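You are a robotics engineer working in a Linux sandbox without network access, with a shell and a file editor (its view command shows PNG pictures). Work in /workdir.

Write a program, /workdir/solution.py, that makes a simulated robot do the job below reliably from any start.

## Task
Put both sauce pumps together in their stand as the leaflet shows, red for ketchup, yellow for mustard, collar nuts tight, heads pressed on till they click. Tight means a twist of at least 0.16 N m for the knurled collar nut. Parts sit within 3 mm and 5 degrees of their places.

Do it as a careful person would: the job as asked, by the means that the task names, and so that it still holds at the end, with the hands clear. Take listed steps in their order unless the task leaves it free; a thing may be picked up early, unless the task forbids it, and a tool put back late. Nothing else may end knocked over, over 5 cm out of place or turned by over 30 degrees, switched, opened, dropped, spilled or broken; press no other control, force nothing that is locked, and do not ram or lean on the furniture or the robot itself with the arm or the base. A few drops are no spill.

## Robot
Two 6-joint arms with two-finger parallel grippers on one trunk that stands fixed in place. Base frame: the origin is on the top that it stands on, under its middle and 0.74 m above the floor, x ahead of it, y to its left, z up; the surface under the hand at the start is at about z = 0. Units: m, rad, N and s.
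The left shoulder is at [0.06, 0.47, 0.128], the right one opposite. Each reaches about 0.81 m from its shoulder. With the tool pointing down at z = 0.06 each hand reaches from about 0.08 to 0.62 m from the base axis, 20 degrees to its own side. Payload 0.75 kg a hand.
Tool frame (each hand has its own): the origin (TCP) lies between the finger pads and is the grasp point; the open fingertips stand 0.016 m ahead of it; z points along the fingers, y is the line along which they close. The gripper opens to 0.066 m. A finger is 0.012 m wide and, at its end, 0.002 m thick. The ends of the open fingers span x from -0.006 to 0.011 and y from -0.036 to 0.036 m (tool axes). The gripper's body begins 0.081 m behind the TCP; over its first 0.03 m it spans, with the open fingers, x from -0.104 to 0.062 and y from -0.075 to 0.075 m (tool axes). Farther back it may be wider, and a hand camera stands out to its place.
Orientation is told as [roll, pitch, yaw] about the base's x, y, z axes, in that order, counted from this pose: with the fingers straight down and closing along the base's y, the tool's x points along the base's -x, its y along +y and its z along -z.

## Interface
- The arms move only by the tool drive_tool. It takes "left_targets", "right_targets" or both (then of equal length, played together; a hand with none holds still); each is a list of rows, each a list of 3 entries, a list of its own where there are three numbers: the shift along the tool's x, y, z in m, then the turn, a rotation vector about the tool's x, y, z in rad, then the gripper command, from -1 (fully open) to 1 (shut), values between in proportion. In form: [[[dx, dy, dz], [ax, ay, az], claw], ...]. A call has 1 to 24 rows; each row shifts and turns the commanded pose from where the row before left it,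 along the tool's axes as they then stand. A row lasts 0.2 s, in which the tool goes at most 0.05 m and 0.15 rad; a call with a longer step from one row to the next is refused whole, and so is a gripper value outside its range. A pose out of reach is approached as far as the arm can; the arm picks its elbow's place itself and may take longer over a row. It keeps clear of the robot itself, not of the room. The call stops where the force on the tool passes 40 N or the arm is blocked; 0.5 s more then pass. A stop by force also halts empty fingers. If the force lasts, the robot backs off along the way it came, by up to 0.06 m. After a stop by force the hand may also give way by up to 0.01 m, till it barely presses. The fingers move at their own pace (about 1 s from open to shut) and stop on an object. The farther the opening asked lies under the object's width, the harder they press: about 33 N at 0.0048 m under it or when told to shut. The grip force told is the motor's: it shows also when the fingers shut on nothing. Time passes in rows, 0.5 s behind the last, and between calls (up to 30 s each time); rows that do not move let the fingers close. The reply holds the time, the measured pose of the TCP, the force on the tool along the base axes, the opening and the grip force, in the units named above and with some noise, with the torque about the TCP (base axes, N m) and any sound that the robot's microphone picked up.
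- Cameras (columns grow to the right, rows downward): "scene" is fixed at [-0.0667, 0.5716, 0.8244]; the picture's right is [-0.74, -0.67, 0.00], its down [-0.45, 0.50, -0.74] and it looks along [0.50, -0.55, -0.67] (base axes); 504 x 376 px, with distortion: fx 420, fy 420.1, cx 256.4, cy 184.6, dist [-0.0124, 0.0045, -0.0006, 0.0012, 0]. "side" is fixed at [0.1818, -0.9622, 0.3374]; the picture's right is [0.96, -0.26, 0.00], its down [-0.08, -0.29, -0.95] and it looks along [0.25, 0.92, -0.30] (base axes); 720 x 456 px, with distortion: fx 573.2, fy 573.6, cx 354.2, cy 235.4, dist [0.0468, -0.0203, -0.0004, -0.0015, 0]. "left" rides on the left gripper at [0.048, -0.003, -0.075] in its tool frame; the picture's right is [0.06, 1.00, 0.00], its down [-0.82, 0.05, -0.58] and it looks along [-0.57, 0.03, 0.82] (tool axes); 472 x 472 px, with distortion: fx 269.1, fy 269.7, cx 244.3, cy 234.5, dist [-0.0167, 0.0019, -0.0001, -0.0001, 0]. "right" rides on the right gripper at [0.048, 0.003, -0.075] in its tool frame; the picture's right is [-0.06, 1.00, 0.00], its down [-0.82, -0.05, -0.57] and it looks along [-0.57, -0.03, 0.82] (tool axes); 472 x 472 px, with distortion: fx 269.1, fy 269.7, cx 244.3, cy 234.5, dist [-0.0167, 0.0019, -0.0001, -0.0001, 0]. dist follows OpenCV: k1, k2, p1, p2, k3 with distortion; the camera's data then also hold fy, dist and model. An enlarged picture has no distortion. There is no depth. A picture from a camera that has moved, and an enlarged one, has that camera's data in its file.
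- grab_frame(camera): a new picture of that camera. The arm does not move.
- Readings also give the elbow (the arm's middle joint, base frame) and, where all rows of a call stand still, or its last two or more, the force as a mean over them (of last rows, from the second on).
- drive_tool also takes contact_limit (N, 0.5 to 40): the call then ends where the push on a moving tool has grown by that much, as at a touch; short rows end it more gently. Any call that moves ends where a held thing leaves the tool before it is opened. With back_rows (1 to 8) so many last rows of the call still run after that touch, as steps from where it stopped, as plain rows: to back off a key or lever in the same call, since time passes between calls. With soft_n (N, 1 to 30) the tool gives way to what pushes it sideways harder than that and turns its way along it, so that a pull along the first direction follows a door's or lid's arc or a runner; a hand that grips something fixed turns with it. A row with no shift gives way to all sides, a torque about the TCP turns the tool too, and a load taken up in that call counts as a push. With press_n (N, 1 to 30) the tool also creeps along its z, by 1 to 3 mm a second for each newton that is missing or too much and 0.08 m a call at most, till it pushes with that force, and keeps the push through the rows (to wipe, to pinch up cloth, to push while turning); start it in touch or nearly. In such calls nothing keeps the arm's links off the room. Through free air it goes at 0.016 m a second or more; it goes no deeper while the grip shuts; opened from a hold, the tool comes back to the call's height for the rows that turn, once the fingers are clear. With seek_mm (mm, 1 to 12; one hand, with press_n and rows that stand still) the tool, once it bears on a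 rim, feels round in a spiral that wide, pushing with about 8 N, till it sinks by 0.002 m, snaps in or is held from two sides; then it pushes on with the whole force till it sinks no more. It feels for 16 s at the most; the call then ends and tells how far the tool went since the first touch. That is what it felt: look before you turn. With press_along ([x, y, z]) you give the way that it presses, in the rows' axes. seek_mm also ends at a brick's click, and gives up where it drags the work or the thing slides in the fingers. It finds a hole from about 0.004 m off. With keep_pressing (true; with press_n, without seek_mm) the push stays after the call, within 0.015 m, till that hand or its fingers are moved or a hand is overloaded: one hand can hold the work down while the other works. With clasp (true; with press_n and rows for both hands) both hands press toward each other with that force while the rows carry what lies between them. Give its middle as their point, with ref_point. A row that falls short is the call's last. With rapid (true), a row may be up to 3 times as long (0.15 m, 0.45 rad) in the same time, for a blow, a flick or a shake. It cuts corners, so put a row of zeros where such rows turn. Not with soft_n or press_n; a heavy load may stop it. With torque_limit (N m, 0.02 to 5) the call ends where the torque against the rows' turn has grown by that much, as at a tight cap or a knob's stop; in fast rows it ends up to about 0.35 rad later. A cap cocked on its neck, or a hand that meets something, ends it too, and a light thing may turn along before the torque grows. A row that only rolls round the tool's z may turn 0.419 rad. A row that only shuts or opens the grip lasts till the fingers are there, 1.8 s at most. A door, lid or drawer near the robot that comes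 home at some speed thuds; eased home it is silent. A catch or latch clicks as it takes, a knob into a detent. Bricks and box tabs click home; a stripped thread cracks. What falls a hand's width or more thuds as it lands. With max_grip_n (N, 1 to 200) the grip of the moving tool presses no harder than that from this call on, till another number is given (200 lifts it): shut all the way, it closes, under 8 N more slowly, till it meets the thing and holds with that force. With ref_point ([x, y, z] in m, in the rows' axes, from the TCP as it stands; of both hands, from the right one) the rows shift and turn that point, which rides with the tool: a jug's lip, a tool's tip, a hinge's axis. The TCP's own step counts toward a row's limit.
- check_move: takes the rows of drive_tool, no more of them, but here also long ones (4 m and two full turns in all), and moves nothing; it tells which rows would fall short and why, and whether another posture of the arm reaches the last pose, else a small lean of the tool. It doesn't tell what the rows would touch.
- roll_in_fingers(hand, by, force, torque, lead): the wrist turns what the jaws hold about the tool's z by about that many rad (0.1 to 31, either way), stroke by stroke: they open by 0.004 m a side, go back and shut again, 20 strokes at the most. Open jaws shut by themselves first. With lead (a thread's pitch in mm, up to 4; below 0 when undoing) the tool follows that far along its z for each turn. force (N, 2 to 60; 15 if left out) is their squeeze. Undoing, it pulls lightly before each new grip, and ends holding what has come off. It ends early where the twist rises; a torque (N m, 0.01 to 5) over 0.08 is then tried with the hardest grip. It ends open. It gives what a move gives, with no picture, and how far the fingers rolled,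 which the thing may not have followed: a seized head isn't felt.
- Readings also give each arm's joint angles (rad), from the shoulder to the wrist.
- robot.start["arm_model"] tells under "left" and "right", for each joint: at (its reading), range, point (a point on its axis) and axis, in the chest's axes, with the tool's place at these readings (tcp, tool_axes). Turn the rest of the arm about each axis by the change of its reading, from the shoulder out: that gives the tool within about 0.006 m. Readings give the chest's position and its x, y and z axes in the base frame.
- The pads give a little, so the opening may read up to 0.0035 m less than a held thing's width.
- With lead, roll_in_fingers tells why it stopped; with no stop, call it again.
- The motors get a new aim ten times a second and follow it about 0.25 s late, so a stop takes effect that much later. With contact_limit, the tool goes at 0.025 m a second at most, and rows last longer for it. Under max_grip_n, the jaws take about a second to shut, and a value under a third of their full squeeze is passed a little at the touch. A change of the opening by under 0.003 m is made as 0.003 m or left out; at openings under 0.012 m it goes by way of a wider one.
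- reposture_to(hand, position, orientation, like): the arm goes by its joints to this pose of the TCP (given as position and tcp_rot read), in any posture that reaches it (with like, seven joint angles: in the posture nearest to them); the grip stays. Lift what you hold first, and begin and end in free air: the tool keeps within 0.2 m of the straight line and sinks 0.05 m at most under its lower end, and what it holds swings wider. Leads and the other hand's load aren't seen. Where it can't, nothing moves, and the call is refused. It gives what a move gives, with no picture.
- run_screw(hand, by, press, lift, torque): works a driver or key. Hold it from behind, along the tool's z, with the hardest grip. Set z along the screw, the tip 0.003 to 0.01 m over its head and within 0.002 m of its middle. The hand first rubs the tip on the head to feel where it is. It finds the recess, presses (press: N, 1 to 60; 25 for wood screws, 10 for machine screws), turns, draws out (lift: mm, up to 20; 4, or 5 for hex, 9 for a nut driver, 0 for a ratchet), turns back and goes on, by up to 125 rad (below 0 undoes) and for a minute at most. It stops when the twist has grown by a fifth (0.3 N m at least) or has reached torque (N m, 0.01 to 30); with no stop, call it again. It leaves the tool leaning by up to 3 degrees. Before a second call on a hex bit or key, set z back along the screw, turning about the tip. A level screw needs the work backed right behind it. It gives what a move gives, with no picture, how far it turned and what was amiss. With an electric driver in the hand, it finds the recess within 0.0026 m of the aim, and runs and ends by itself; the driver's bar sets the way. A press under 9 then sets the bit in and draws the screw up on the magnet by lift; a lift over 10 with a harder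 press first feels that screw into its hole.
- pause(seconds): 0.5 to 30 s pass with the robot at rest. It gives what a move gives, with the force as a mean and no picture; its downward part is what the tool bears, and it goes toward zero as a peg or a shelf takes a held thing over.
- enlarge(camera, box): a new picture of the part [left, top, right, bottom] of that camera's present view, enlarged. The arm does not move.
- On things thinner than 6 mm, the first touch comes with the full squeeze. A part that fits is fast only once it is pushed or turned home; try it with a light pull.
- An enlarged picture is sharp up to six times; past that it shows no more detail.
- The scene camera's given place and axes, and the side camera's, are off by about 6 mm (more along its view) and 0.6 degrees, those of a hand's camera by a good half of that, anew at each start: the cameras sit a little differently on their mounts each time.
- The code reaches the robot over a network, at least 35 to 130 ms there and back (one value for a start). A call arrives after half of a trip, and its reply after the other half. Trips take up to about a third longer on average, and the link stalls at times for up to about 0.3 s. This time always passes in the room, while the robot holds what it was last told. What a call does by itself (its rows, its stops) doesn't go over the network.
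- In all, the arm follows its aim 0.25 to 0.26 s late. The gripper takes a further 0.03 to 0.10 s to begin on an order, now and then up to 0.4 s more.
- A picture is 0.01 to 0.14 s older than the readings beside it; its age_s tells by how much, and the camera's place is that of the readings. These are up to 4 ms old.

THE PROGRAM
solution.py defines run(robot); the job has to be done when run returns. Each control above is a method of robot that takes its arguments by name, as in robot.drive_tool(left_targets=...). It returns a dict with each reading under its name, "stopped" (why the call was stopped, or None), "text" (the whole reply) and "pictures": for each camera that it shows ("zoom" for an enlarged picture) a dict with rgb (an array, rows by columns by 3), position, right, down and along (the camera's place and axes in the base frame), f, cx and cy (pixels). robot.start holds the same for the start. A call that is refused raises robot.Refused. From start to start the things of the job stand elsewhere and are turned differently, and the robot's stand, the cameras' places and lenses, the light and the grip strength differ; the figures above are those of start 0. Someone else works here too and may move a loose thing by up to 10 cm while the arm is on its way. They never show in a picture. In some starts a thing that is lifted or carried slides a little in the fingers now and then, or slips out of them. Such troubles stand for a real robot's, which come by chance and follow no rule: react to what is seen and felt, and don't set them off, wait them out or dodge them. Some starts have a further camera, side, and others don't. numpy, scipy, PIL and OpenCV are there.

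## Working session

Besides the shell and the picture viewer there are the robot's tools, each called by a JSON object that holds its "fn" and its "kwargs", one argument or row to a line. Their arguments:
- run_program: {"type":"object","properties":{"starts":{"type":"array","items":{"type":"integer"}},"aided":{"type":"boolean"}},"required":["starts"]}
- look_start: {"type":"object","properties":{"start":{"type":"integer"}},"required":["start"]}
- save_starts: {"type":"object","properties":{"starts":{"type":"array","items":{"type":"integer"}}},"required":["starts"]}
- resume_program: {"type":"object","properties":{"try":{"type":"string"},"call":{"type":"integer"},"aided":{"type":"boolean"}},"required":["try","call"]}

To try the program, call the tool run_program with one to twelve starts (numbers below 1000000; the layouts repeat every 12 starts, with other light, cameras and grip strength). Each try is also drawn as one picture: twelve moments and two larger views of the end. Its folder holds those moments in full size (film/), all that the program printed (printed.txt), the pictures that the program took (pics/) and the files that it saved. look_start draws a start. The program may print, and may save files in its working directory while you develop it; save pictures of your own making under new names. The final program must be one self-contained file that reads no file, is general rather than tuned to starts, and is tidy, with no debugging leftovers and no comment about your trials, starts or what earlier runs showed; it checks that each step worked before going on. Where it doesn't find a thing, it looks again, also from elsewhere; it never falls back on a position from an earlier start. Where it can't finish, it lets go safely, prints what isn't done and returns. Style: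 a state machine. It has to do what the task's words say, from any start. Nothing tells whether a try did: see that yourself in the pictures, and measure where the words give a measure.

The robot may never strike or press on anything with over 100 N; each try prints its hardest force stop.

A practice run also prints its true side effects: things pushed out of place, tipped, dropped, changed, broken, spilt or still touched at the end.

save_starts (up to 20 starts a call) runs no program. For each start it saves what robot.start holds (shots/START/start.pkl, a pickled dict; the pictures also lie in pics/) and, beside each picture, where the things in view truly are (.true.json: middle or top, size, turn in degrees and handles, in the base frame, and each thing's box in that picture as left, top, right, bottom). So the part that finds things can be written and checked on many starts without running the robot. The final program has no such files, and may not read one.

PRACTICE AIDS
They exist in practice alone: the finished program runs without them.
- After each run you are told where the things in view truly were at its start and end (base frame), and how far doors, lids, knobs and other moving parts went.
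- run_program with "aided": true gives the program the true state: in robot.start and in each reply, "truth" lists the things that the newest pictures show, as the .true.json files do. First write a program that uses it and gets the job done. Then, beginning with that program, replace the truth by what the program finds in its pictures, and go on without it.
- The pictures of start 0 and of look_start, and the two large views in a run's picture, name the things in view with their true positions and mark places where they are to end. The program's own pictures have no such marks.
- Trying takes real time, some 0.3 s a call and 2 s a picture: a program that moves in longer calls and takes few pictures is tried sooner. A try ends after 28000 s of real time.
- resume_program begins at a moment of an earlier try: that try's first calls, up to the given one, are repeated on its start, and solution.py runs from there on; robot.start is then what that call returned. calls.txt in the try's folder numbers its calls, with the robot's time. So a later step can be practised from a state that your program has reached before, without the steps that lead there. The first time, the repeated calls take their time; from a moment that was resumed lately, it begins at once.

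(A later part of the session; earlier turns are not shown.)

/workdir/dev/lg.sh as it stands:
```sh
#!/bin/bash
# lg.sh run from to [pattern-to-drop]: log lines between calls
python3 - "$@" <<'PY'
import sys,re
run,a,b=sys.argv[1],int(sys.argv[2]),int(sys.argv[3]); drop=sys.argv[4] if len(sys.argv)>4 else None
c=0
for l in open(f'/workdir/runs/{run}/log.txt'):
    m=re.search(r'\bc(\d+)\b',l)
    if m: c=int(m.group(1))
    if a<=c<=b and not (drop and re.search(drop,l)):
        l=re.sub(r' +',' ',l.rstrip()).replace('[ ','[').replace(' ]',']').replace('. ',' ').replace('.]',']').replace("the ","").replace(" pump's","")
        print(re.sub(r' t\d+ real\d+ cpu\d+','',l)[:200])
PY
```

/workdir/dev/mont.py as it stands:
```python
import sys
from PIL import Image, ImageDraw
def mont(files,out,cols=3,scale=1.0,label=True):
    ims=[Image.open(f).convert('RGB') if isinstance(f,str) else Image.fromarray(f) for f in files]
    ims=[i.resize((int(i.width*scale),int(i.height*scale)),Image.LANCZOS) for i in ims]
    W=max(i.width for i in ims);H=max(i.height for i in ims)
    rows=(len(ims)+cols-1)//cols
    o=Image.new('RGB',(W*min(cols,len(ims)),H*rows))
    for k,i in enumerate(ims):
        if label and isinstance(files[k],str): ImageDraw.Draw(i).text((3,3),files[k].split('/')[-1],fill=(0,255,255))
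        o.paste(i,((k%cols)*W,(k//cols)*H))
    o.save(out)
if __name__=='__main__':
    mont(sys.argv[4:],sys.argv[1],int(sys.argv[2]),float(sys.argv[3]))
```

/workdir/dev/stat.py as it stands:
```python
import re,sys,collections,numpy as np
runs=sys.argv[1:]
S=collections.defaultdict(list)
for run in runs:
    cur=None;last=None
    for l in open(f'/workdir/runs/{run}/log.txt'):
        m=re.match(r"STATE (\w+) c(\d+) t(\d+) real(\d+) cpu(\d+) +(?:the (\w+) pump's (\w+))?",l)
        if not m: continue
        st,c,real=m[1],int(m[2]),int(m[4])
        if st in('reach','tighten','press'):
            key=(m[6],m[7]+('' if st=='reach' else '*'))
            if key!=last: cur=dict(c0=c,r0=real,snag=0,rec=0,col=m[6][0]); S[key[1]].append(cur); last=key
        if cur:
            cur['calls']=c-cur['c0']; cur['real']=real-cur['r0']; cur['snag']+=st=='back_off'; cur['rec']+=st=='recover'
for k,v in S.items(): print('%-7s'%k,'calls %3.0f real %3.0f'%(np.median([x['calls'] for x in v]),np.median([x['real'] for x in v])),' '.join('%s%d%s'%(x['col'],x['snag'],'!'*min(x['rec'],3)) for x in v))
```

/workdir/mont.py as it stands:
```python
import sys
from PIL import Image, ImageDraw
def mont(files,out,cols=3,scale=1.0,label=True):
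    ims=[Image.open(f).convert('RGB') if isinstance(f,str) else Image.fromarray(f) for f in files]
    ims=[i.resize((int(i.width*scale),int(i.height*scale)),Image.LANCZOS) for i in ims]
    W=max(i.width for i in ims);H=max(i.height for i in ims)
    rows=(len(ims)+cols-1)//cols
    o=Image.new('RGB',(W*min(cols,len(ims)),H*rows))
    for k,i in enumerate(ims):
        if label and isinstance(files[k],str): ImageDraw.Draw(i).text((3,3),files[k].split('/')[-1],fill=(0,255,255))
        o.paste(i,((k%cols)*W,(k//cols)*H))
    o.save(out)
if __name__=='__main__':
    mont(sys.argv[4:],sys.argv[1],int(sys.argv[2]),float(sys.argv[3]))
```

View /workdir/runs/034_start32/film.png

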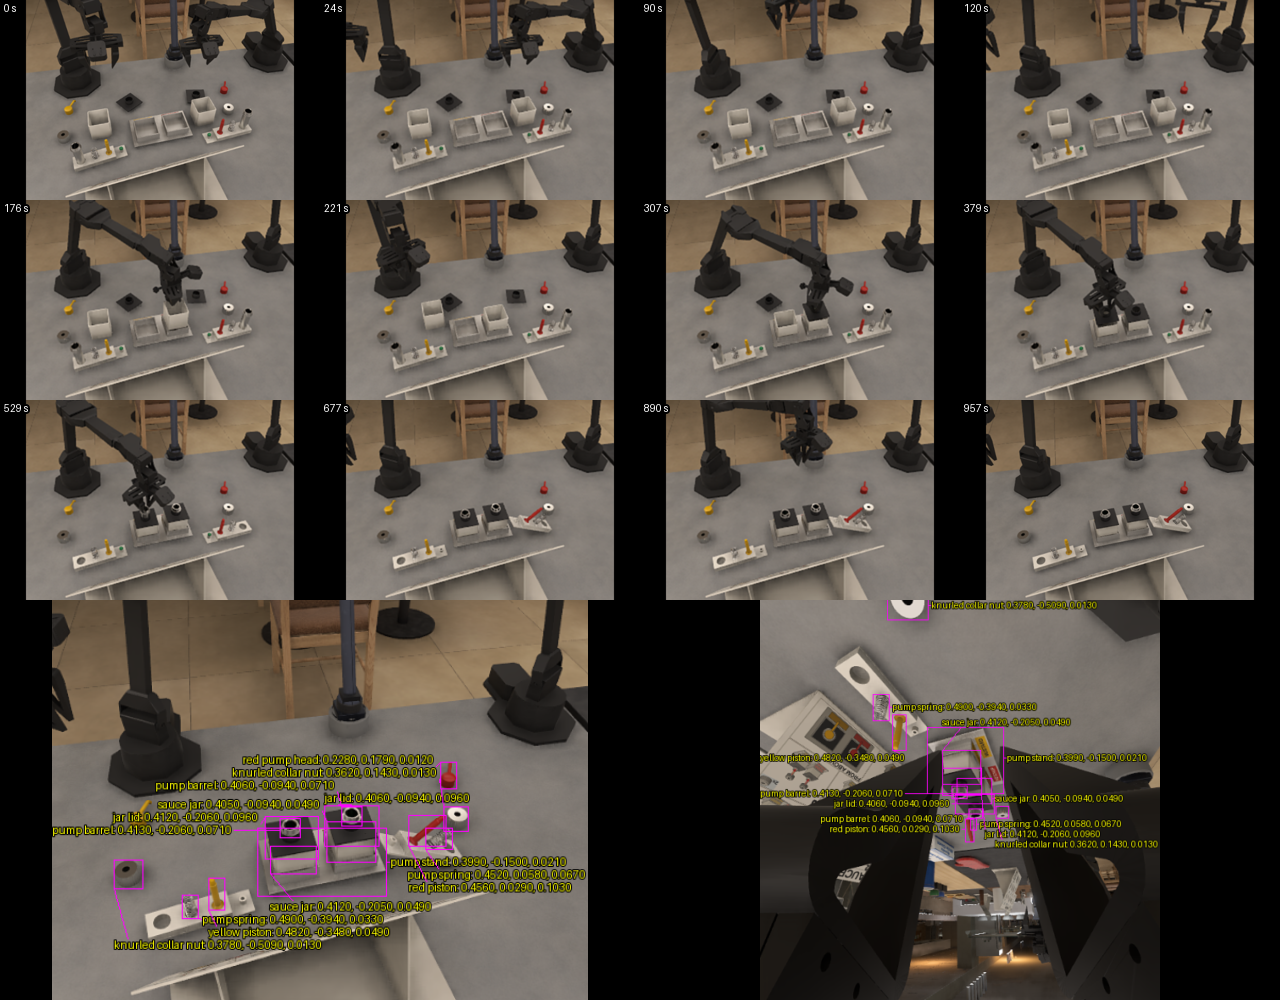

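```bash
cd /workdir && dev/lg.sh 034_start32 471 528 | head -150; ls runs/034_start32/ov | awk -F. '$1>=471 && $1<=528' | tr '\n' ' '
```

```text
 fit c471 le x6.0 -stand n139 q0.88 b1 s1.2 [-0.4 0 -0.3 0 -0.1 -0]
 fit c471 le x6.0 yjar n26 q0.69 b2 s0.8 [0 0.3 -0.1 0.1 0.5 -0.2]
 fit c471 le x6.0 ylid n113 q0.88 b1 s1.3 [-0.1 -0.5 -2.9 -0 0 0.1]
 fit c471 le x6.0 ybarrel n127 q0.68 b1 s0.4 [0.1 0.1 0.6 -0 -0 0]
 LOOK c471 ri+sc+le stand:0.84 jar:0.69 lid:0.83 barrel:0.83
 RESULT yellow barrel [0.1 0.5 -63.1] lean 0.1
 TRUTH pump barrel [413 -206 71] yaw -57.0 tilt 0 | mine [412.7 -206.4 18.9] yaw -87.3 lean 0.3 stand [-87.0]
STATE choose c471
STATE reach c471 red ball left tilt 20 az -84 -> red barrel
 c473 r drive1 [-112.4 -328.4 148.8] miss [2.4 -1.4 -1.8] F [4.5 -2.3 2.8] w 39.1
 c475 l drive1 [174.1 -517.6 -171.5] miss [-4.6 -5.7 15.1] F [-9.9 9.7 -4.4] w 34.2
 fit c476 le x1.0 -stand n147 q0.75 b1 s1.0 [-1 -0.5 0.1 -0 -0.1 -0]
 fit c476 le x1.0 rrack n29 q0.99 b2 s0.9 [0.2 -0.7 -0.6 0 0 -0]
 LOOK c476 le stand:0.75 rack:0.99 nut:-
 fit c477 le x5.8 rrack n28 q0.88 b4 s0.8 [0.1 -0 0.3 -0 0.1 -0]
 fit c477 le x5.8 rball n29 q0.97 b6 s1.7 [0.1 -1.7 3.6 0 -0 -0]
 LOOK c477 le rack:0.88 ball:0.97
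 c478 l drive1 [4.6 6.2 -91.5] miss [-4.1 -2.9 -0.5] F [-1.6 0.7 1.4] w 34.2
 LOOK c479 le rack:- ball:-
 fit c481 sc x6.0 rrack n64 q0.86 b1 s1.5 [0.4 0.2 0 -0 -0.1 -0.2]
 fit c481 sc x6.0 rball n23 q0.97 b1 s1.4 [4.2 2.7 21.1 -0 -0 0]
 LOOK c481 le+sc rack:0.86 ball:0.97
 c482 l drive2 [4.3 2.9 -21.1] miss [-0.5 -1.6 3.6] F [-1.2 0.6 1.5] w 34.2
 c483 l drive1 [0.5 1.7 -3.6] miss [0.2 -1 3.2] F [1.1 -0.5 2.3] w 34.2
 fit c484 le x1.0 rrack n40 q0.91 b2 s1.1 [-0.7 0.1 -0.2 0.1 -0 0]
 LOOK c484 le rack:0.91 ball:-
 fit c485 le x1.0 rrack n39 q0.95 b1 s0.5 [-0 0.1 -0.1 0.1 -0 0]
 LOOK c485 le rack:0.95 ball:-
 c486 l drive2 [-0.8 0.8 -16.4] miss [-0.1 0.9 -1.4] F [1 -0.8 2.2] w 34.2
 fit c487 le x1.0 rrack n37 q0.83 b2 s0.7 [-0.2 0.2 -0.2 0.1 -0 0]
 LOOK c487 le rack:0.83 ball:-
 fit c488 le x1.0 rrack n37 q0.83 b1 s0.4 [-0 0.1 -0.1 0.1 -0 0]
 LOOK c488 le rack:0.83 ball:-
STATE grasp c488 red ball
 c490 l drive4 [-0.1 -0.1 50] miss [0.6 1.1 -4.9] F [1.4 -2.4 -5] w 12.8
 LOOK c491 le ball:-
 LOOK c492 le ball:-
STATE carry c492 red ball h9 inhand [-4.4 0 -5.8 -0 -0.2 -0] lean 1.1 miss [70.8 115.6 -64.5] tilt 19
 c493 l drive2 [-73.8 -114.6 96.7] miss [-0.2 1.2 3.1] F [-0.2 -0.4 1.7] w 12.8
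 fit c494 le x1.0 -stand n92 q0.91 b1 s0.6 [-0.2 -0.2 -0.2 0.1 -0 -0.1]
 LOOK c494 le stand:0.91 rack:-
 fit c495 le x1.9 -stand n14 q0.83 b1 s0.6 [0 0 0.3 0 -0 -0]
 fit c495 le x1.9 rlid n65 q0.78 b2 s1.9 [-0.6 0.1 -0 -0.2 -0 0.1]
 fit c496 sc x6.0 rlid n91 q0.78 b1 s2.1 [-0.2 -0.2 2 0.1 0.1 0.1]
 fit c497 ri x6.0 rlid n126 q0.91 b5 s1.4 [1.2 -1 1.1 -0.1 0 0]
 fit c495 le x1.9 rbarrel n124 q0.83 b2 s1.6 [-0.2 0.5 -0.7 0.2 0.1 0.1]
 fit c496 sc x6.0 rbarrel n126 q0.92 b1 s2.5 [-0.6 -0.1 -4.5 -0.1 0.2 -0.1]
 fit c497 ri x6.0 rbarrel n126 q0.88 b1 s0.6 [-0.1 -0.2 -2 -0 -0 -0]
 LOOK c497 le+sc+ri stand:0.83 jar:- lid:0.83 barrel:0.88 ball:-
 fit c498 le x1.8 -stand n29 q0.93 b1 s0.7 [0.1 0 0 0.1 -0 -0.1]
 fit c498 le x1.8 rlid n66 q0.80 b1 s0.7 [-0 -0 0.3 0 -0 0]
 fit c499 sc x6.0 rlid n94 q0.78 b1 s1.5 [0.1 -0.1 2.3 0 0.1 0.1]
 fit c500 ri x6.0 rlid n126 q0.91 b1 s1.1 [0 -0 1.7 -0.1 -0 -0]
 fit c498 le x1.8 rbarrel n124 q0.84 b1 s0.8 [-0.1 0.4 -0.7 0 0 0]
 fit c499 sc x6.0 rbarrel n126 q0.91 b1 s1.6 [-0.4 -0.1 -4.4 -0 0.1 -0.1]
 fit c500 ri x6.0 rbarrel n126 q0.89 b1 s0.5 [-0.1 -0.2 -1.3 -0 -0 -0]
 LOOK c500 le+sc+ri stand:0.93 jar:- lid:0.83 barrel:0.88 ball:-
 c501 l drive2 [0.3 -2 -28.4] miss [0.9 0.3 1.4] F [-0.3 0.7 1.9] w 12.8
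 fit c503 sc x6.0 -stand n17 q0.71 b1 s0.4 [0 0.1 0.6 -0 0 0]
 fit c502 le x2.3 rlid n45 q0.82 b3 s0.9 [-0.2 0.1 -0.1 -0.2 -0 -0]
 fit c503 sc x6.0 rlid n102 q0.82 b1 s1.3 [0.1 0.1 3 0.1 0 0.1]
 fit c504 ri x6.0 rlid n126 q0.91 b1 s0.9 [0.1 0 1.3 -0.1 -0 0]
 fit c502 le x2.3 rbarrel n121 q0.82 b2 s0.7 [-0 0.3 -0.6 0.1 -0 -0]
 fit c503 sc x6.0 rbarrel n100 q0.87 b1 s1.6 [-0.4 -0.1 -3.9 0 0.2 -0.1]
 fit c504 ri x6.0 rbarrel n124 q0.89 b1 s0.5 [-0.1 -0.1 -2 0 -0 -0]
 LOOK c504 le+sc+ri stand:0.71 jar:- lid:0.85 barrel:0.86 ball:-
 fit c506 sc x6.0 -stand n16 q0.75 b1 s0.3 [0 0 0.5 -0 0 0]
 fit c505 le x2.2 rlid n46 q0.77 b1 s0.6 [-0 -0 -0 -0.1 -0 0]
 fit c506 sc x6.0 rlid n98 q0.82 b1 s1.3 [0.1 0.1 3 0.1 0 0.1]
 fit c507 ri x6.0 rlid n125 q0.91 b1 s0.9 [0.1 0 1.3 -0.1 -0 -0]
 fit c505 le x2.2 rbarrel n120 q0.82 b2 s0.6 [-0 0.2 -0.5 0.1 0 -0]
 fit c506 sc x6.0 rbarrel n100 q0.86 b1 s1.4 [-0.3 -0.1 -3 0 0.1 -0.1]
 fit c507 ri x6.0 rbarrel n122 q0.90 b1 s0.5 [-0.1 -0.1 -1.6 0 -0 -0]
 LOOK c507 le+sc+ri stand:0.75 jar:- lid:0.83 barrel:0.86 ball:-
STATE line_up c507 red ball h18 inhand [-4.4 0 -5.8 0 0 0] lean 0.1 miss [0.7 0.1 1.4] tilt 40
STATE lower c507 red ball
 c508 l drive1 [-0.7 -0.1 -5.2] miss [-0.3 -0.7 0.4] F [0.3 0.1 3.1] w 12.8
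 c509 l drive1 [0.4 1.2 -5.6] miss [-0.7 -1 0.8] F [-0.1 -0.6 2.7] w 12.8
 c510 l drive1 [-0 -0 0] miss [0 0 -0] F [-0.9 1.9 1.3] w 12.8
 fit c512 sc x6.0 -stand n17 q0.75 b1 s0.4 [0 0 0.3 -0 0 0]
 fit c513 ri x6.0 -stand n14 q0.71 b1 s0.4 [-0 0.1 -0.1 -0 -0 0]
 fit c511 le x2.5 rlid n41 q0.72 b4 s0.7 [-0.1 0 0.2 -0.1 0 0]
 fit c512 sc x6.0 rlid n105 q0.82 b1 s1.2 [0.2 0 2.3 0 -0 0]
 fit c513 ri x6.0 rlid n125 q0.91 b1 s1.2 [0 -0 1.7 -0.1 0 -0]
 fit c511 le x2.5 rbarrel n70 q0.72 b2 s0.7 [-0 0.2 -0.7 0.1 -0 -0]
 fit c512 sc x6.0 rbarrel n85 q0.88 b1 s0.9 [-0.3 -0.1 -3.3 -0 0.1 -0]
 fit c513 ri x6.0 rbarrel n84 q0.85 b1 s0.4 [-0.1 -0.1 -2 -0 -0 -0]
 LOOK c513 le+sc+ri stand:0.73 jar:- lid:0.82 barrel:0.82 ball:-
 fit c515 sc x6.0 -stand n17 q0.76 b1 s0.4 [0 0 0.5 -0 0 0]
 fit c516 ri x6.0 -stand n14 q0.71 b1 s0.3 [0 0 -0.1 -0 0 0]
 fit c514 le x2.3 rlid n44 q0.77 b1 s0.5 [0 -0.1 0.2 -0.1 -0 0]
 fit c515 sc x6.0 rlid n96 q0.80 b1 s1.2 [0.1 0.1 2.8 0.1 -0 0.1]
 fit c516 ri x6.0 rlid n125 q0.91 b1 s1.1 [0 -0 1.7 -0.1 0 -0]
 fit c514 le x2.3 rbarrel n70 q0.73 b2 s0.6 [-0 0.2 -0.6 0.1 -0 -0]
 fit c515 sc x6.0 rbarrel n85 q0.88 b1 s1.2 [-0.3 -0.1 -3.8 0 0.1 -0]
 fit c516 ri x6.0 rbarrel n84 q0.86 b1 s0.5 [-0.1 -0.2 -2.4 -0 -0 -0]
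 LOOK c516 le+sc+ri stand:0.74 jar:- lid:0.82 barrel:0.82 ball:-
STATE line_up c516 red ball h9 inhand [-4.4 0 -5.8 0 0 0] lean 0.4 miss [-0.8 -0.9 1.1] tilt 40
STATE let_go c516 red ball h9 inhand [-4.4 0 -5.8 0 0 0] lean 0.4 miss [-0.8 -0.9 1.1] tilt 40
 NOTE c517 ['heard: thud']
 c518 l drive3 [0 0 40] miss [0.4 -0.1 -4.6] F [2 -3.1 -4] w 18.3
STATE peer c518 red ball
 fit c519 le x3.3 rlid n45 q0.69 b12 s0.8 [-0.6 0.3 -0.2 -0.2 -0.5 0.3]
 fit c519 le x3.3 rbarrel n124 q0.23 b18 s3.2 [0.3 -7.7 0.1 -0.6 -0.1 -0]
 LOOK c519 le stand:- jar:- lid:0.69 barrel:0.00
 GREEN c520 1.02 off-axis 47
 c522 l drive2 [-100.7 625 146.4] miss [2.2 6 -5.3] F [4.7 3.1 2.3] w 24.9
 c523 r drive1 [-29.1 385.2 -49.7] miss [-1.2 -1.3 1.4] F [0.8 0.1 3.8] w 39.1
 fit c524 ri x5.9 rlid n55 q0.81 b8 s1.6 [0.5 0.4 -0.8 -0.4 -0.4 0.1]
 fit c524 ri x5.9 rbarrel n126 q0.88 b14 s0.6 [0.1 0.6 -1.3 0.2 -0 0]
 LOOK c524 ri stand:- jar:- lid:0.81 barrel:0.88
 GREEN c525 1.19 off-axis 52
 c526 r drive1 [131.1 69.8 -48.4] miss [0.1 0.9 4.7] F [-7.6 -7.8 -4.3] w 39.1
 fit c527 ri x5.9 rlid n22 q0.65 b10 s1.2 [-0 -1 -0.1 -0.1 -0.1 0]
 fit c527 ri x5.9 rbarrel n136 q0.84 b6 s0.5 [0.3 0.2 -0.5 -0 0 0]
 LOOK c527 ri stand:- jar:- lid:0.65 barrel:0.84
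 GREEN c528 1.36 off-axis 11
STATE choose c528
STATE reach c528 yellow ball right tilt 0 az 84 -> yellow barrel
0471.jpg 0476.jpg 0477.jpg 0481.jpg 0484.jpg 0485.jpg 0487.jpg 0488.jpg 0491.jpg 0492.jpg 0494.jpg 0495.jpg 0496.jpg 0497.jpg 0498.jpg 0499.jpg 0500.jpg 0502.jpg 0503.jpg 0504.jpg 0505.jpg 0506.jpg 0507.jpg 0511.jpg 0512.jpg 0513.jpg 0514.jpg 0515.jpg 0516.jpg 0519.jpg 0524.jpg 0527.jpg 
```

```bash
cd /workdir && python3 mont.py /tmp/m.png 4 0.62 $(for n in 0477 0481 0484 0487 0491 0494 0498 0511; do echo runs/034_start32/ov/$n.jpg; done); cat src/70_eyes.py; grep -n -A22 "def rack_shape" src/30_shapes.py;  grep -n -A8 "def ball_shape" src/30_shapes.py
```

```text
# ---------------------------------------------------------------- looking at the things

class Eyes:
    """Corrects the atlas from the cameras' pictures."""

    SURE, GOOD = 0.5, 0.73
    TRUNK = limb(0 * Z, 0.9 * Z, 0.025)

    def __init__(self, robot, atlas, arms, things):
        self.atlas, self.arms, self.things = atlas, arms, things
        self.fixed = [Camera(robot, atlas, name) for name in ("scene", "side") if name in robot.start["pictures"]]

    def visible(self, camera, thing, lens):
        """The thing's edge points and tangents that this lens of the camera shows."""
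        eye, frame = camera.pose[:3, 3], thing.pose
        points, tangents = thing.shape.edges(apply(inv(frame), eye))
        placed = apply(frame, points)
        seen = lens.shows(apply(inv(camera.pose), placed))
        robot = [self.TRUNK] + [solid for arm in self.arms for solid in arm.solids(camera)]
        for shape, at in [(other.shape, other.pose) for other in self.things] + robot:
            back = inv(at)
            seen[seen] = ~shape.hides(apply(back, placed[seen]), apply(back, eye))
        return points[seen], tangents[seen]

    def frame_box(self, camera, things):
        """The part of the picture that holds these things, wherever they may be."""
        low, high, lens = [], [], camera.lens
        for thing in things:
            points, tangents = self.visible(camera, thing, lens)
            if len(points):
                frame, slope = thing.seen_from(camera)
                spots, _, slopes = lens.trace(frame, points, tangents)
                margin = 5 + 2.5 * np.sqrt(np.einsum("nij,jk,nik->ni", slopes, self.atlas.doubt(slope), slopes))
                low.append((spots - margin).min(0))
                high.append((spots + margin).max(0))
        if not low:
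            return None
        low, high = np.clip(np.min(low, 0), 0, None), np.minimum(np.max(high, 0), lens.size)
        size = np.ceil(lens.size * np.clip(max((high - low) / lens.size), 1 / 6, 1))
        corner = np.clip((low + high - size) / 2, 0, lens.size - size).astype(int)
        return [*corner, *(corner + size)]

    def witnesses(self, arm, things):
        """The two cameras, other than the arm's own, that show these things best."""
        def worth(camera):
            counts = [len(self.visible(camera, thing, camera.lens)[0]) for thing in things]
            shown = sum(min(count, 50) for count in counts if count > 14)
            return shown ** 2 * camera.lens.focal / norm(camera.pose[:3, 3] - things[0].pose[:3, 3])

        others = self.fixed + [other.camera for other in self.arms if other is not arm]
        return [camera for camera in sorted(others, key=worth, reverse=True)[:2] if worth(camera)]

    def fit(self, view, thing):
        """The thing's fit to the view and the slope of its pose; None if too little of it shows."""
        points, tangents = self.visible(view.camera, thing, view)
        if len(points) < 14:
            return None, None
        frame, slope = thing.seen_from(view.camera)
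        fit = Fit(view, frame, self.atlas.doubt(slope), points, tangents)
        return (fit, slope) if len(points) > min(2 * fit.blur, 55) else (None, None)

    def check(self, view, thing):
        """The fit's quality, with the atlas corrected, if the thing is found; 0 if not; None if out of sight."""
        fit, slope = self.fit(view, thing)
        if fit is None:
            return None
        if fit.quality < self.SURE + min(0.004 * fit.blur, 0.15) - 0.12 * (thing.firm or thing.kind == "spring"):
            return 0
        self.atlas.correct(slope, fit.information, fit.pull)
        return fit.quality

    def locate(self, views, thing):
        """Like check, for several views.  A thing that may have moved and fits badly is also sought a little way off."""
        before = self.atlas.save()
        votes = {view: self.check(view, thing) for view in views}
        views = [view for view in views if votes[view] is not None]
        if not views:
            return None
        quality = np.mean([votes[view] for view in views])
        to_beat, best = quality + 0.08, self.atlas.save()
        for lead in range(len(views) if quality < self.GOOD and not thing.firm else 0):
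            self.atlas.restore(before)
            thing.loosen(thing.slack())
            wider = np.mean([self.check(view, thing) or 0 for view in views[lead:] + views[:lead]])
            if wider > to_beat:
                to_beat, quality, best = wider, wider, self.atlas.save()
        self.atlas.restore(best if quality > 0.3 else before)
        return quality if quality > 0.3 else 0

    def look(self, cameras, things, frame=()):
        """Locates the things in a picture from each camera, enlarged round those in frame."""
        views = [camera.view(self.frame_box(camera, frame)) for camera in cameras]
        return {thing: self.locate(views, thing) for thing in things}

    def green_bore(self, camera, barrel):
        """Whether the barrel's bore shines green, as it does over a ball that no spring covers."""
        view = camera.view(self.frame_box(camera, [barrel]))
        mouth = np.concatenate([circle(6 * radius) * radius + Z * 103 for radius in range(1, 10)]) * MM
        spots = view.pixels(view.project(apply(barrel.seen_from(camera)[0], mouth)))
        red, green, blue = cv2.GaussianBlur(view.rgb.astype(np.float32), (0, 0), 1.5)[spots].T + 6
        return np.percentile(2 * green / (red + blue), 90) > 1.2

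    def calibrate(self, arm, views):
        """Finds the camera's place on the hand from the open fingers, which stay dark in all these views."""
        brightest = np.max([view.rgb for view in views], 0)
        view = View({"rgb": brightest, "f": views[0].focal, "cx": views[0].centre[0], "cy": views[0].centre[1]}, arm.camera)
        shape = finger_shape(arm.opening)
        frame, slope = Body.seen_from(arm, arm.camera)
        seen = view.shows(apply(frame, shape.points))
        fit = Fit(view, frame, self.atlas.doubt(slope), shape.points[seen], shape.tangents[seen])
        if fit.quality > self.SURE:
            self.atlas.correct(slope, fit.information, fit.pull)

    def register(self, things):
        """Finds the fixed cameras' true places from these things, each of the first few in turn leading; else does without."""
        for camera in list(self.fixed):
            view, before = camera.view(self.frame_box(camera, things)), self.atlas.save()
            quality, best = 0.55, before
            for lead in range(4):
                votes = [self.check(view, thing) for thing in things[lead:] + things[:lead]]
                votes = [vote for vote in votes if vote is not None]
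                if len(votes) > 2 and np.mean(votes) > quality + 0.02:
                    quality, best = np.mean(votes), self.atlas.save()
                self.atlas.restore(before)
            self.atlas.restore(best)
            if best is before:
                self.fixed.remove(camera)
125:def rack_shape():
126-    shape = Shape()
127-    shape.rectangle((-91.7, 50.4), (-24, 24), 19.5, 4)
128-    shape.line((90.4, -24, 5), (90.4, 24, 5), 12)
129-    for y in (-24, 24):
130-        shape.line((50.4, y, 5), (90.4, y, 5), 10)
131-        shape.line((-91.7, y, 0), (90.4, y, 0), 24)
132-    shape.box((-91.7, 50.4), (-24, 24), (0, 19.5))
133-    shape.box((50.4, 90.4), (-24, 24), (0, 5))
134-    return shape
135-
136-
137-def jar_shape():
138-    shape = Shape(turns=4)
139-    shape.square(37.5, 79.4, 4, corner=6)
140-    shape.square(34.7, 79.4, 4, corner=6)
141-    shape.square(37.5, 0.5, 5, corner=6)
142-    for x, y in grid((-32.5, 32.5), (-32.5, 32.5)):
143-        shape.tube((x, y, 4), (x, y, 76), 5, 12)
144-    for side in (-1, 1):
145-        shape.box((side * 34.5, side * 37.5), (-34, 34), (0, 80))
146-        shape.box((-34, 34), (side * 34.5, side * 37.5), (0, 80))
147-    shape.box((-35.5, 35.5), (-35.5, 35.5), (0, 76))
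180:def ball_shape():
181-    shape = Shape(turns=24)
182-    shape.balls.append((np.zeros(3), 7 * MM, 36))
183-    shape.paint("green", [(0, 0, 6)])
184-    shape.drum(6, -7, 6)
185-    return shape
186-
187-
188-def spring_shape():
```

View /tmp/m.png

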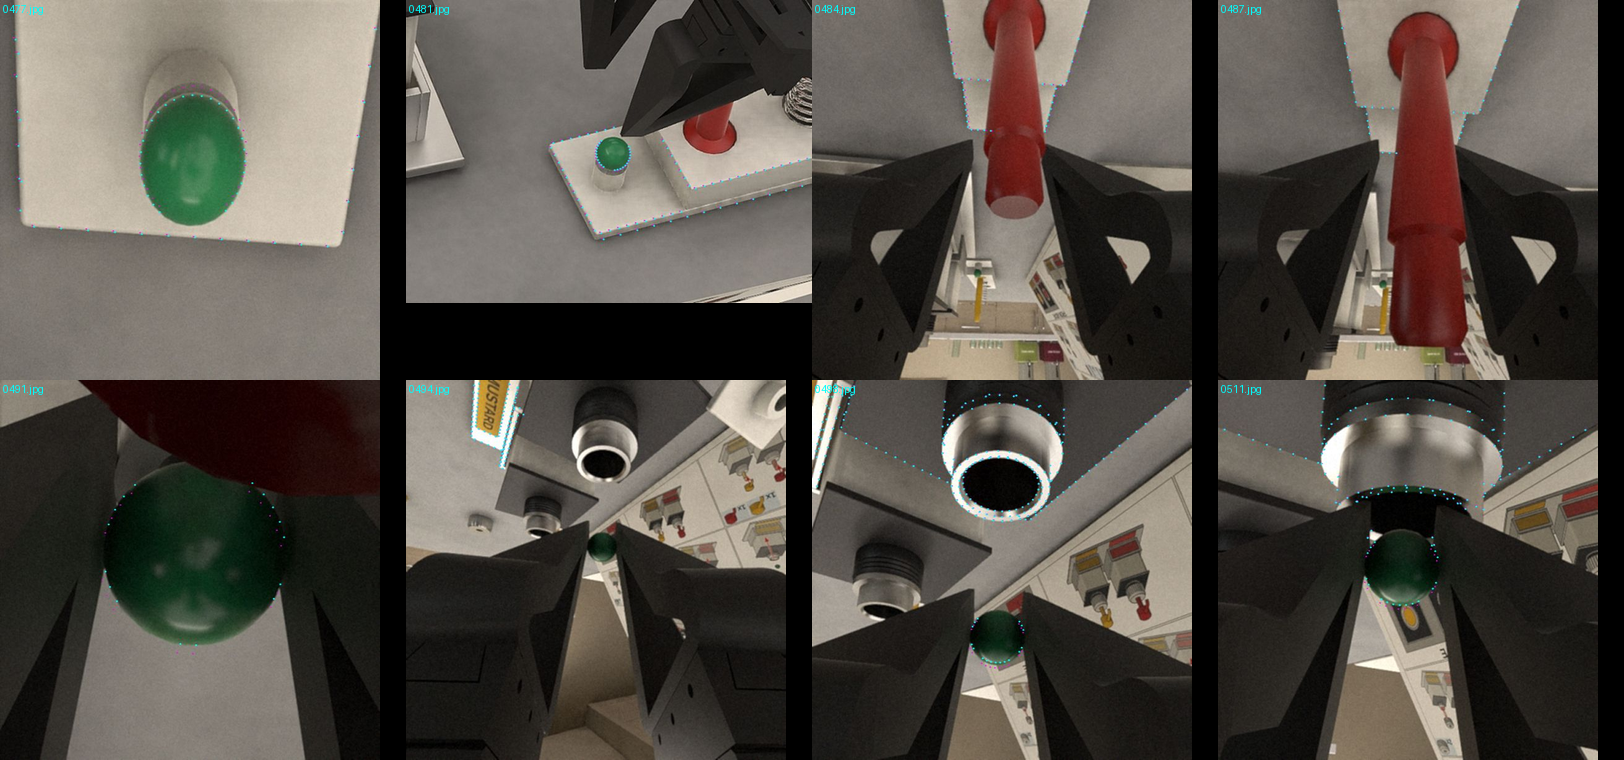

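```bash
cd /workdir && for f in runs/02[15]_start*/log.txt runs/034_start*/log.txt; do awk -v f=$f '/STATE reach.*ball/{r=$11" "$13" "$15} /STATE grasp.*ball/{g=1} g&&/drive/{w=$NF; g=0} /STATE carry.*ball/{match($0,/inhand \[[^]]*\]/); print substr(f,6,11), r, "w", w, substr($0,RSTART,RLENGTH)}' $f; done | cut -c1-80; grep -n -B2 -A16 "^FINGER_SLABS" src/*.py | cut -c1-170
```

```text
021_start10 right 10 86 w 12.9 inhand [ 0.4  0.   2.1 -0.   0.   0. ]
021_start10 right 0 -71 w 12.9 inhand [ 0.5  0.  -0.7 -0.  -0.1  0. ]
021_start11 left 20 -91 w 12.9 inhand [ 1.1  0.  -0.2  0.   0.  -0. ]
021_start11 right 0 85 w 12.9 inhand [ 0.3  0.  -2.5  0.   0.2  0. ]
021_start6/ right 10 80 w 12.9 inhand [-2.3  0.  -3.3  0.  -0.5  0. ]
021_start6/ right 0 93 w 12.9 inhand [-0.4  0.  -1.4 -0.  -0.2  0. ]
021_start7/ right 10 83 w 12.8 inhand [-1.   0.  -2.2  0.   0.1 -0. ]
021_start7/ right 0 88 w 13.0 inhand [-0.2  0.  -1.8  0.   0.  -0. ]
021_start8/ left 20 -84 w 13.0 inhand [-2.2  0.  -4.7  0.   0.2  0. ]
021_start8/ right 0 84 w 12.7 inhand [-1.4  0.  -2.4  0.  -0.2  0. ]
021_start9/ right 30 86 w 12.7 inhand [-2.8  0.  -2.4  0.  -0.5  0. ]
021_start9/ right 0 -86 w 12.7 inhand [ 1.4  0.  -0.8  0.   0.1  0. ]
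025_start12 right 40 50 w 13.0 inhand [-2.6  0.  -2.3  0.  -0.2  0. ]
025_start12 right 0 91 w 12.7 inhand [ 0.6  0.  -1.3  0.  -0.  -0. ]
025_start13 right 40 71 w 12.8 inhand [-1.2  0.  -1.2 -0.   0.1  0. ]
025_start13 right 0 -69 w 12.8 inhand [-0.3  0.  -2.2 -0.   0.2  0. ]
025_start13 right 0 -69 w 12.8 inhand [-0.3  0.  -2.2  0.   0.   0. ]
025_start13 right 0 -69 w 12.8 inhand [-0.3  0.  -2.2  0.   0.   0. ]
025_start18 right 10 80 w 12.8 inhand [ 0.5  0.  -0.5  0.  -0.2 -0. ]
025_start18 right 0 93 w 12.7 inhand [-0.1  0.  -2.2  0.   0.1 -0. ]
025_start19 right 10 83 w 12.8 inhand [-0.6  0.  -2.  -0.   0.1  0. ]
025_start19 right 0 89 w 12.8 inhand [-0.1  0.  -2.1  0.   0.1 -0. ]
025_start20 left 20 -84 w 12.9 inhand [ 1.   0.  -1.1 -0.   0.2 -0. ]
025_start20 right 0 84 w 12.9 inhand [ 0.5  0.  -0.4 -0.  -0.3  0. ]
025_start22 right 10 86 w 12.9 inhand [-1.   0.  -3.5  0.  -0.2  0. ]
025_start22 right 0 -71 w 12.8 inhand [0.  0.  1.2 0.  0.3 0. ]
034_start21 right 30 86 w 12.8 inhand [ 1.  -0.  -0.7 -0.   0.2  0. ]
034_start21 right 0 -86 w 12.8 inhand [-1.8 -0.  -2.1 -0.  -0.1 -0. ]
034_start29 right 40 84 w 12.9 inhand [-2.   0.  -1.3 -0.   0.1 -0. ]
034_start29 right 0 86 w 12.9 inhand [-3.5 -0.3 -2.5 -0.  -0.3 -0. ]
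034_start30 right 10 80 w 12.9 inhand [-0.8  0.  -2.   0.  -0.1  0. ]
034_start30 right 0 93 w 12.9 inhand [ 0.2 -0.  -1.4  0.   0.1 -0. ]
034_start31 right 10 83 w 12.8 inhand [-0.7  0.  -1.7 -0.  -0.2 -0. ]
034_start31 right 0 89 w 12.8 inhand [ 0.8  0.  -0.3 -0.  -0.2 -0. ]
034_start32 left 20 -84 w 12.8 inhand [-4.4  0.  -5.8 -0.  -0.2 -0. ]
034_start32 right 0 84 w 12.8 inhand [ 0.4 -0.  -0.4  0.  -0.1 -0. ]
034_start34 right 10 86 w 13.0 inhand [-1.5  0.  -3.   0.  -0.3  0. ]
034_start34 right 0 -71 w 13.0 inhand [-0.7 -0.  -1.4  0.   0.1  0. ]
src/30_shapes.py-256-
src/30_shapes.py-257-FINGER_TIP = 16 * MM
src/30_shapes.py:258:FINGER_SLABS = [((8, 16), (-5, 9.5), 5.5), ((0, 8), (-8, 11), 9), ((-14, 0), (-13, 14), 15),
src/30_shapes.py-259-                ((-34, -14), (-22, 20), 26), ((-81, -34), (-34, 27), 28)]
src/30_shapes.py-260-HAND_BOXES = [((-31, 31), (-81, 81), (-116, -76)), ((34, 70), (-24, 24), (-104, -66)),
src/30_shapes.py-261-              ((-126, -31), (-31, 31), (-151, -80)), ((-45, 45), (-45, 45), (-235, -110))]
src/30_shapes.py-262-
src/30_shapes.py-263-
src/30_shapes.py-264-def finger_shape(opening):
src/30_shapes.py-265-    """Both fingers in the tool's frame."""
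src/30_shapes.py-266-    shape, half = Shape(), opening / MM / 2
src/30_shapes.py-267-    for side in (-1, 1):
src/30_shapes.py-268-        inner, outer = np.array([-2.18, side * half, 16]), np.array([7.76, side * (half + 1.83), 16])
src/30_shapes.py-269-        shape.line(inner, (7.76, side * half, 16), 10)
src/30_shapes.py-270-        shape.line(inner, inner + np.array([-0.359, side * 0.1, -1]) * 45, 24)
src/30_shapes.py-271-        shape.line(outer, outer + np.array([0.205, side * 0.42, -1]) * 26, 16)
src/30_shapes.py-272-    return shape
src/30_shapes.py-273-
src/30_shapes.py-274-
```

```bash
cd /workdir && cat dev/pic.py; ls runs/034_start32/pics | wc -l; python3 dev/pic.py 034_start32 488 491 492
```

```text
import sys,glob,os
def pic(run,call):
    calls=[int(l.split()[0]) for l in open(f'/workdir/runs/{run}/calls.txt') if 'enlarge' in l]
    fs=sorted(glob.glob(f'/workdir/runs/{run}/pics/*_zoom.png'),key=lambda f:int(os.path.basename(f).split('_')[0]))
    return fs[calls.index(int(call))-len(calls)]
if __name__=='__main__': print(' '.join(pic(sys.argv[1],c) for c in sys.argv[2:]))
718
/workdir/runs/034_start32/pics/529_zoom.png /workdir/runs/034_start32/pics/532_zoom.png /workdir/runs/034_start32/pics/533_zoom.png
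```

```bash
cd /workdir && python3 - <<'E'
import cv2,numpy as np
ims=[cv2.imread(f'runs/034_start32/pics/{n}_zoom.png') for n in (529,532,533)]
ims=[cv2.resize((255*(i/255.)**0.55).astype(np.uint8),(560,560)) for i in ims]
cv2.imwrite('/tmp/m.png',np.hstack(ims))
E
ls runs/034_start32/pics | sed -n '1,3p'; ls runs/034_start32/pics | grep -v zoom | wc -l; ls runs/034_start32/pics | grep -E "^5[23]" | tr '\n' ' '; sed -n 275,290p src/30_shapes.py; cat dev/ck.py
```

```text
000_left.json
000_left.png
000_right.json
8
520_zoom.json 520_zoom.png 521_zoom.json 521_zoom.png 522_zoom.json 522_zoom.png 525_zoom.json 525_zoom.png 526_zoom.json 526_zoom.png 528_zoom.json 528_zoom.png 529_zoom.json 529_zoom.png 532_zoom.json 532_zoom.png 533_zoom.json 533_zoom.png 535_zoom.json 535_zoom.png 536_zoom.json 536_zoom.png 537_zoom.json 537_zoom.png 538_zoom.json 538_zoom.png 539_zoom.json 539_zoom.png def limb(start, end, radius):
    """A round solid between two points of the room, and its pose."""
    shape = Shape()
    shape.drums.append((radius, 0.0, norm(end - start)))
    return shape, pose(start, pointing(end - start))


def hand_boxes(opening):
    """Boxes round the fingers, the gripper's body and its cameras, in the tool's frame."""
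    half = opening / MM / 2
    fingers = [(xs, (side * half, side * (half + thick)), zs) for zs, xs, thick in FINGER_SLABS for side in (-1, 1)]
    return np.sort(fingers + HAND_BOXES).transpose(0, 2, 1) * MM
# offline access to a checkpoint:  exec, then job = ck(run, call)
exec(open('/workdir/dev/off.py').read())
class _U(pickle.Unpickler):
    def persistent_load(s, p): return None if p == 'robot' else SHAPES[p[6:]] if p.startswith('shape:') else globals()[p[6:]]
def ck(run, call): return _U(open('/workdir/runs/%s/ck/%04d.pkl' % (run, call), 'rb')).load()
```

View /tmp/m.png

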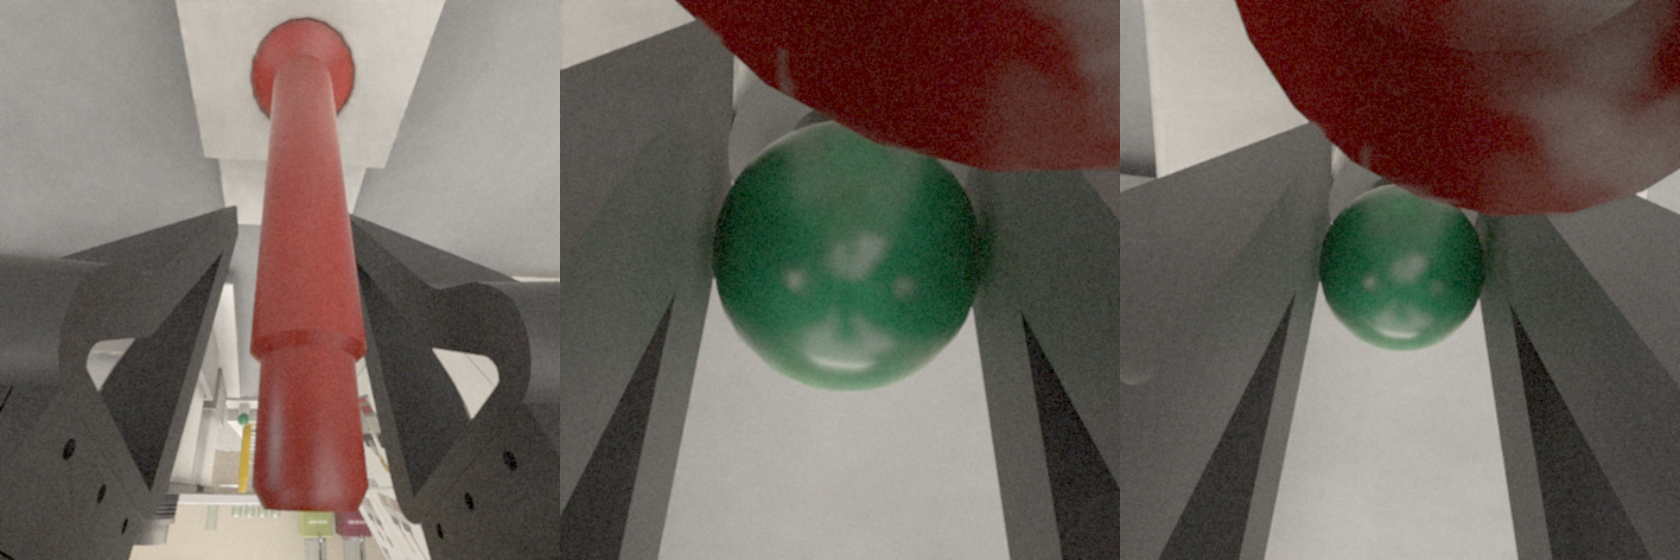

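```bash
cd /workdir; cat src/40_atlas.py; cat src/10_geometry.py | grep -A1 "^def " | grep -v "^--" | cut -c1-150
```

```text
# ---------------------------------------------------------------- the map

class Atlas:
    """One Kalman filter over the errors of every pose and of both arms."""

    def __init__(self):
        self.cov, self.members = np.zeros((0, 0)), []

    def enrol(self, member, cov):
        size = len(self.cov)
        self.cov = np.pad(self.cov, (0, len(cov)))
        self.cov[size:, size:] = cov
        self.members.append(member)
        return slice(size, size + len(cov))

    def fade(self, at, keep, fresh):
        """Scales these errors by keep and adds new ones."""
        self.cov[at] *= keep
        self.cov[:, at] *= keep
        self.cov[at, at] += fresh

    def save(self):
        return self.cov.copy(), [dict(vars(member)) for member in self.members]

    def restore(self, saved):
        self.cov = saved[0].copy()
        for member, state in zip(self.members, saved[1]):
            vars(member).update(state)

    def doubt(self, slope):
        return slope @ self.cov @ slope.T

    def correct(self, slope, information, pull):
        """Takes in a measurement of slope @ errors, given in information form."""
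        shared = self.cov @ slope.T
        gain = shared @ np.linalg.inv(np.eye(len(slope)) + information @ slope @ shared)
        self.cov -= gain @ information @ shared.T
        self.cov = (self.cov + self.cov.T) / 2
        step = gain @ pull
        for member in self.members:
            member.absorb(step[member.at])


class Body:
    """A pose that hangs on a parent: another body, an arm, or the table (None)."""

    def __init__(self, atlas, parent, local, cov):
        self.atlas, self.parent, self.local = atlas, parent, local
        self.at = atlas.enrol(self, cov)

    def absorb(self, step):
        self.local = nudge(self.local, step)

    @property
    def pose(self):
        return self.parent.pose @ self.local if self.parent else self.local

    def slope(self):
        """How the pose in the room depends on the atlas's errors."""
        if self.parent:
            base = self.parent.pose
            slope = lever(base[:3, :3] @ self.local[:3, 3]) @ self.parent.slope()
        else:
            base, slope = np.eye(4), np.zeros((6, len(self.atlas.cov)))
        slope[:, self.at] += both(base)
        return slope

    def seen_from(self, other):
        """The pose in the other's frame, and its slope."""
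        here, there = self.pose, other.pose
        return inv(there) @ here, both(there).T @ (self.slope() - lever(here[:3, 3] - there[:3, 3]) @ other.slope())

    def settle(self, parent, local, cov):
        """Starts afresh on a new parent."""
        self.parent, self.local = parent, local
        self.atlas.fade(self.at, 0.0, cov)

    def loosen(self, cov):
        self.atlas.fade(self.at, 1.0, cov)


class Thing(Body):
    """A part, a rack, the stand or the leaflet; its origin is the middle of its foot (of a ball, its centre)."""

    def __init__(self, atlas, kind, colour=None):
        super().__init__(atlas, None, np.eye(4), np.zeros((6, 6)))
        self.kind, self.colour, self.shape = kind, colour, SHAPES[kind]
        self.home, self.play, self.firm = None, None, False

    def __str__(self):
        return f"the {self.colour} pump's {self.kind}" if self.colour else f"the {self.kind}"

    def lineage(self):
        """What it rests in, from the lowest up, and itself."""
        return (self.parent.lineage() if isinstance(self.parent, Thing) else []) + [self]

    def family(self):
        """Itself and all that rests in it."""
        return [thing for thing in self.atlas.members if isinstance(thing, Thing) and self in thing.lineage()]

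    def slack(self):
        """How far it may have moved unnoticed: on the table, in a seat or in the fingers."""
        if self.parent is None:
            return sliding(8 * MM, 6 * DEG)
        return loose(4 * MM, 6 * DEG) if isinstance(self.parent, Thing) else pinched(5 * MM, 8 * DEG)

    def rest_in(self, parent, home, play):
        """Puts it in a seat, where it has this much play."""
        self.home, self.play = home, play
        self.settle(parent, home, play)

    def stand_below(self, shift, turn):
        """Takes it to stand on the table, about under where it is now."""
        self.settle(None, flat(*self.pose[:2, 3], yaw=heading(self.pose[:3, 0])), on_table(shift, turn))

    def shake(self, keep=0.6):
        """After a touch it may have slid on the table, or within its play."""
        if self.parent is None:
            self.loosen(sliding(1 * MM, 0.5 * DEG))
        else:
            self.local = nudge(self.home, keep * between(self.home, self.local))
            self.atlas.fade(self.at, keep, self.play * (1 - keep ** 2))


def sliding(shift, turn):
    return spread(shift, shift, 0, 0, 0, turn)


def on_table(shift, turn):
    return spread(shift, shift, 0.2 * MM, 0.1 * DEG, 0.1 * DEG, turn)


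def pinched(shift, turn):
    """How a thing gives between two flat pads."""
    return spread(shift, shift / 6, shift, turn / 5, turn, turn / 5)


def loose(shift, turn):
    return spread(shift, shift, shift, turn, turn, turn)
def first(entries):
    return entries[0]
def norm(v):
    return float(np.linalg.norm(v))
def unit(v):
    return np.asarray(v, float) / max(norm(v), 1e-12)
def wrap(angle, period=2 * math.pi):
    return (angle + period / 2) % period - period / 2
def skew(v):
    return np.array([[0, -v[2], v[1]], [v[2], 0, -v[0]], [-v[1], v[0], 0]])
def rot(vector):
    return cv2.Rodrigues(np.asarray(vector, float))[0]
def rotvec(matrix):
    return Rotation.from_matrix(matrix[:3, :3]).as_rotvec()
def pose(point=(0, 0, 0), axes=np.eye(3)):
    out = np.eye(4)
def flat(x=0.0, y=0.0, z=0.0, yaw=0.0):
    return pose((x, y, z), rot(Z * yaw))
def inv(frame):
    return pose(-frame[:3, :3].T @ frame[:3, 3], frame[:3, :3].T)
def apply(frame, points):
    return np.asarray(points) @ frame[:3, :3].T + frame[:3, 3]
def nudge(frame, step):
    """The frame shifted by step[:3] and turned about its own origin by step[3:], in outer axes."""
def between(start, end):
    """The step that nudges start onto end."""
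def shifted(frame, shift):
    return pose(frame[:3, 3] + shift, frame[:3, :3])
def lever(offset):
    """Turns a step of a frame into the step of a point fixed to it at this offset."""
def both(axes):
    return np.kron(np.eye(2), axes[:3, :3])
def spread(*sigmas):
    return np.diag(np.square(sigmas))
def heading(vector):
    return math.atan2(vector[1], vector[0])
def lean(frame):
    """How far the frame's z is from straight up."""
def pointing(direction):
    """Axes whose z runs this way."""
def tool_axes(azimuth, tilt=0.0):
    """Fingers down, leaning by tilt toward azimuth; the camera looks that way too."""
```

```bash
cd /workdir && python3 dev/stat.py 034_start21 034_start29 034_start30 034_start31 034_start32 034_start34; grep -h -E "RESULT.*(head|nut)|TRUTH.*head" runs/034_start*/log.txt | sed "s/  */ /g; s/the //; s/ pump's//; s/RESULT//" | grep -E "head" | cut -c1-130 | grep -v TRUTH | paste - - | head -30; grep -h "NOTE" runs/034_start*/log.txt | sed 's/c[0-9]* //; s/[0-9.]\+/N/g' | sort | uniq -c
```

```text
jar     calls  60 real  76 r0 y0 r1 y3! r0 y0 r0 y0! r0 y0! r0 y0!
lid     calls  58 real  76 r0 y1 r1 y0 r0 y5!! r0 y1 r3 y0 r8! y0
barrel  calls  66 real 102 r1 y0 r0 y0 r0 y0 r0 y0 r3 y0 r0 y0
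ball    calls  42 real  54 r0 y0 r0 y0 r0 y0 r0 y0 r0 y0 r0 y0
spring  calls  61 real  82 r0 y0 r0! y0 r0 y0 r1 y0 r0!!! r0 y0
piston  calls  56 real  76 r0 y0 r0 y0 r0 y0 r0 y0 r0 y0
nut     calls  80 real 114 r1 y0 r1 y0 r0 y0 r1 y0 r2 y0
nut*    calls  48 real 306 r0 y0 r0 y0 r0 y0 r0 y0 r0 y0
head    calls  64 real 172 r0 y0 r0 y0 r0 y0 r0 y0 r0 y0
head*   calls   0 real   0 r0 y0 r0 y0 r0 y0 r0 y0 r0 y0
  red head [-0.1 0. 76.5] lean 1.9	  red head [-0.1 0. 76.5] lean 1.9
  yellow head [-0.1 0.1 76. ] lean 2.8	  yellow head [-0.1 0.1 76. ] lean 2.8
  red head [ 0.2 -0.8 75.8] lean 3.0	  red head [ 0.2 -0.8 75.8] lean 3.0
  yellow head [ 0.1 -0.5 75.7] lean 1.6	  yellow head [ 0.1 -0.5 75.7] lean 1.6
  red head [ 0. -0. 76.3] lean 1.4	  red head [ 0. -0. 76.3] lean 1.4
  yellow head [-0.3 -0.7 75.5] lean 1.6	  yellow head [-0.3 -0.7 75.5] lean 1.6
  red head [ 0.7 -0.7 75.8] lean 1.4	  red head [ 0.7 -0.7 75.8] lean 1.4
  yellow head [-0.2 -0.5 76.4] lean 2.8	  yellow head [-0.2 -0.5 76.4] lean 2.8
  red head [-0. -0.1 75.8] lean 0.8	  red head [-0. -0.1 75.8] lean 0.8
  yellow head [-0.2 -0.3 76.8] lean 1.3	  yellow head [-0.2 -0.3 76.8] lean 1.3
     10   NOTE ['fingers rolled: N', 'strokes: N', 'stopped: the twist at the wrist rose to the torque asked for']
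     30   NOTE ['fingers rolled: N', 'strokes: N']
     10   NOTE ['heard: snap']
     11   NOTE ['heard: thud']
      1   NOTE ['heard: thud, thud']
```

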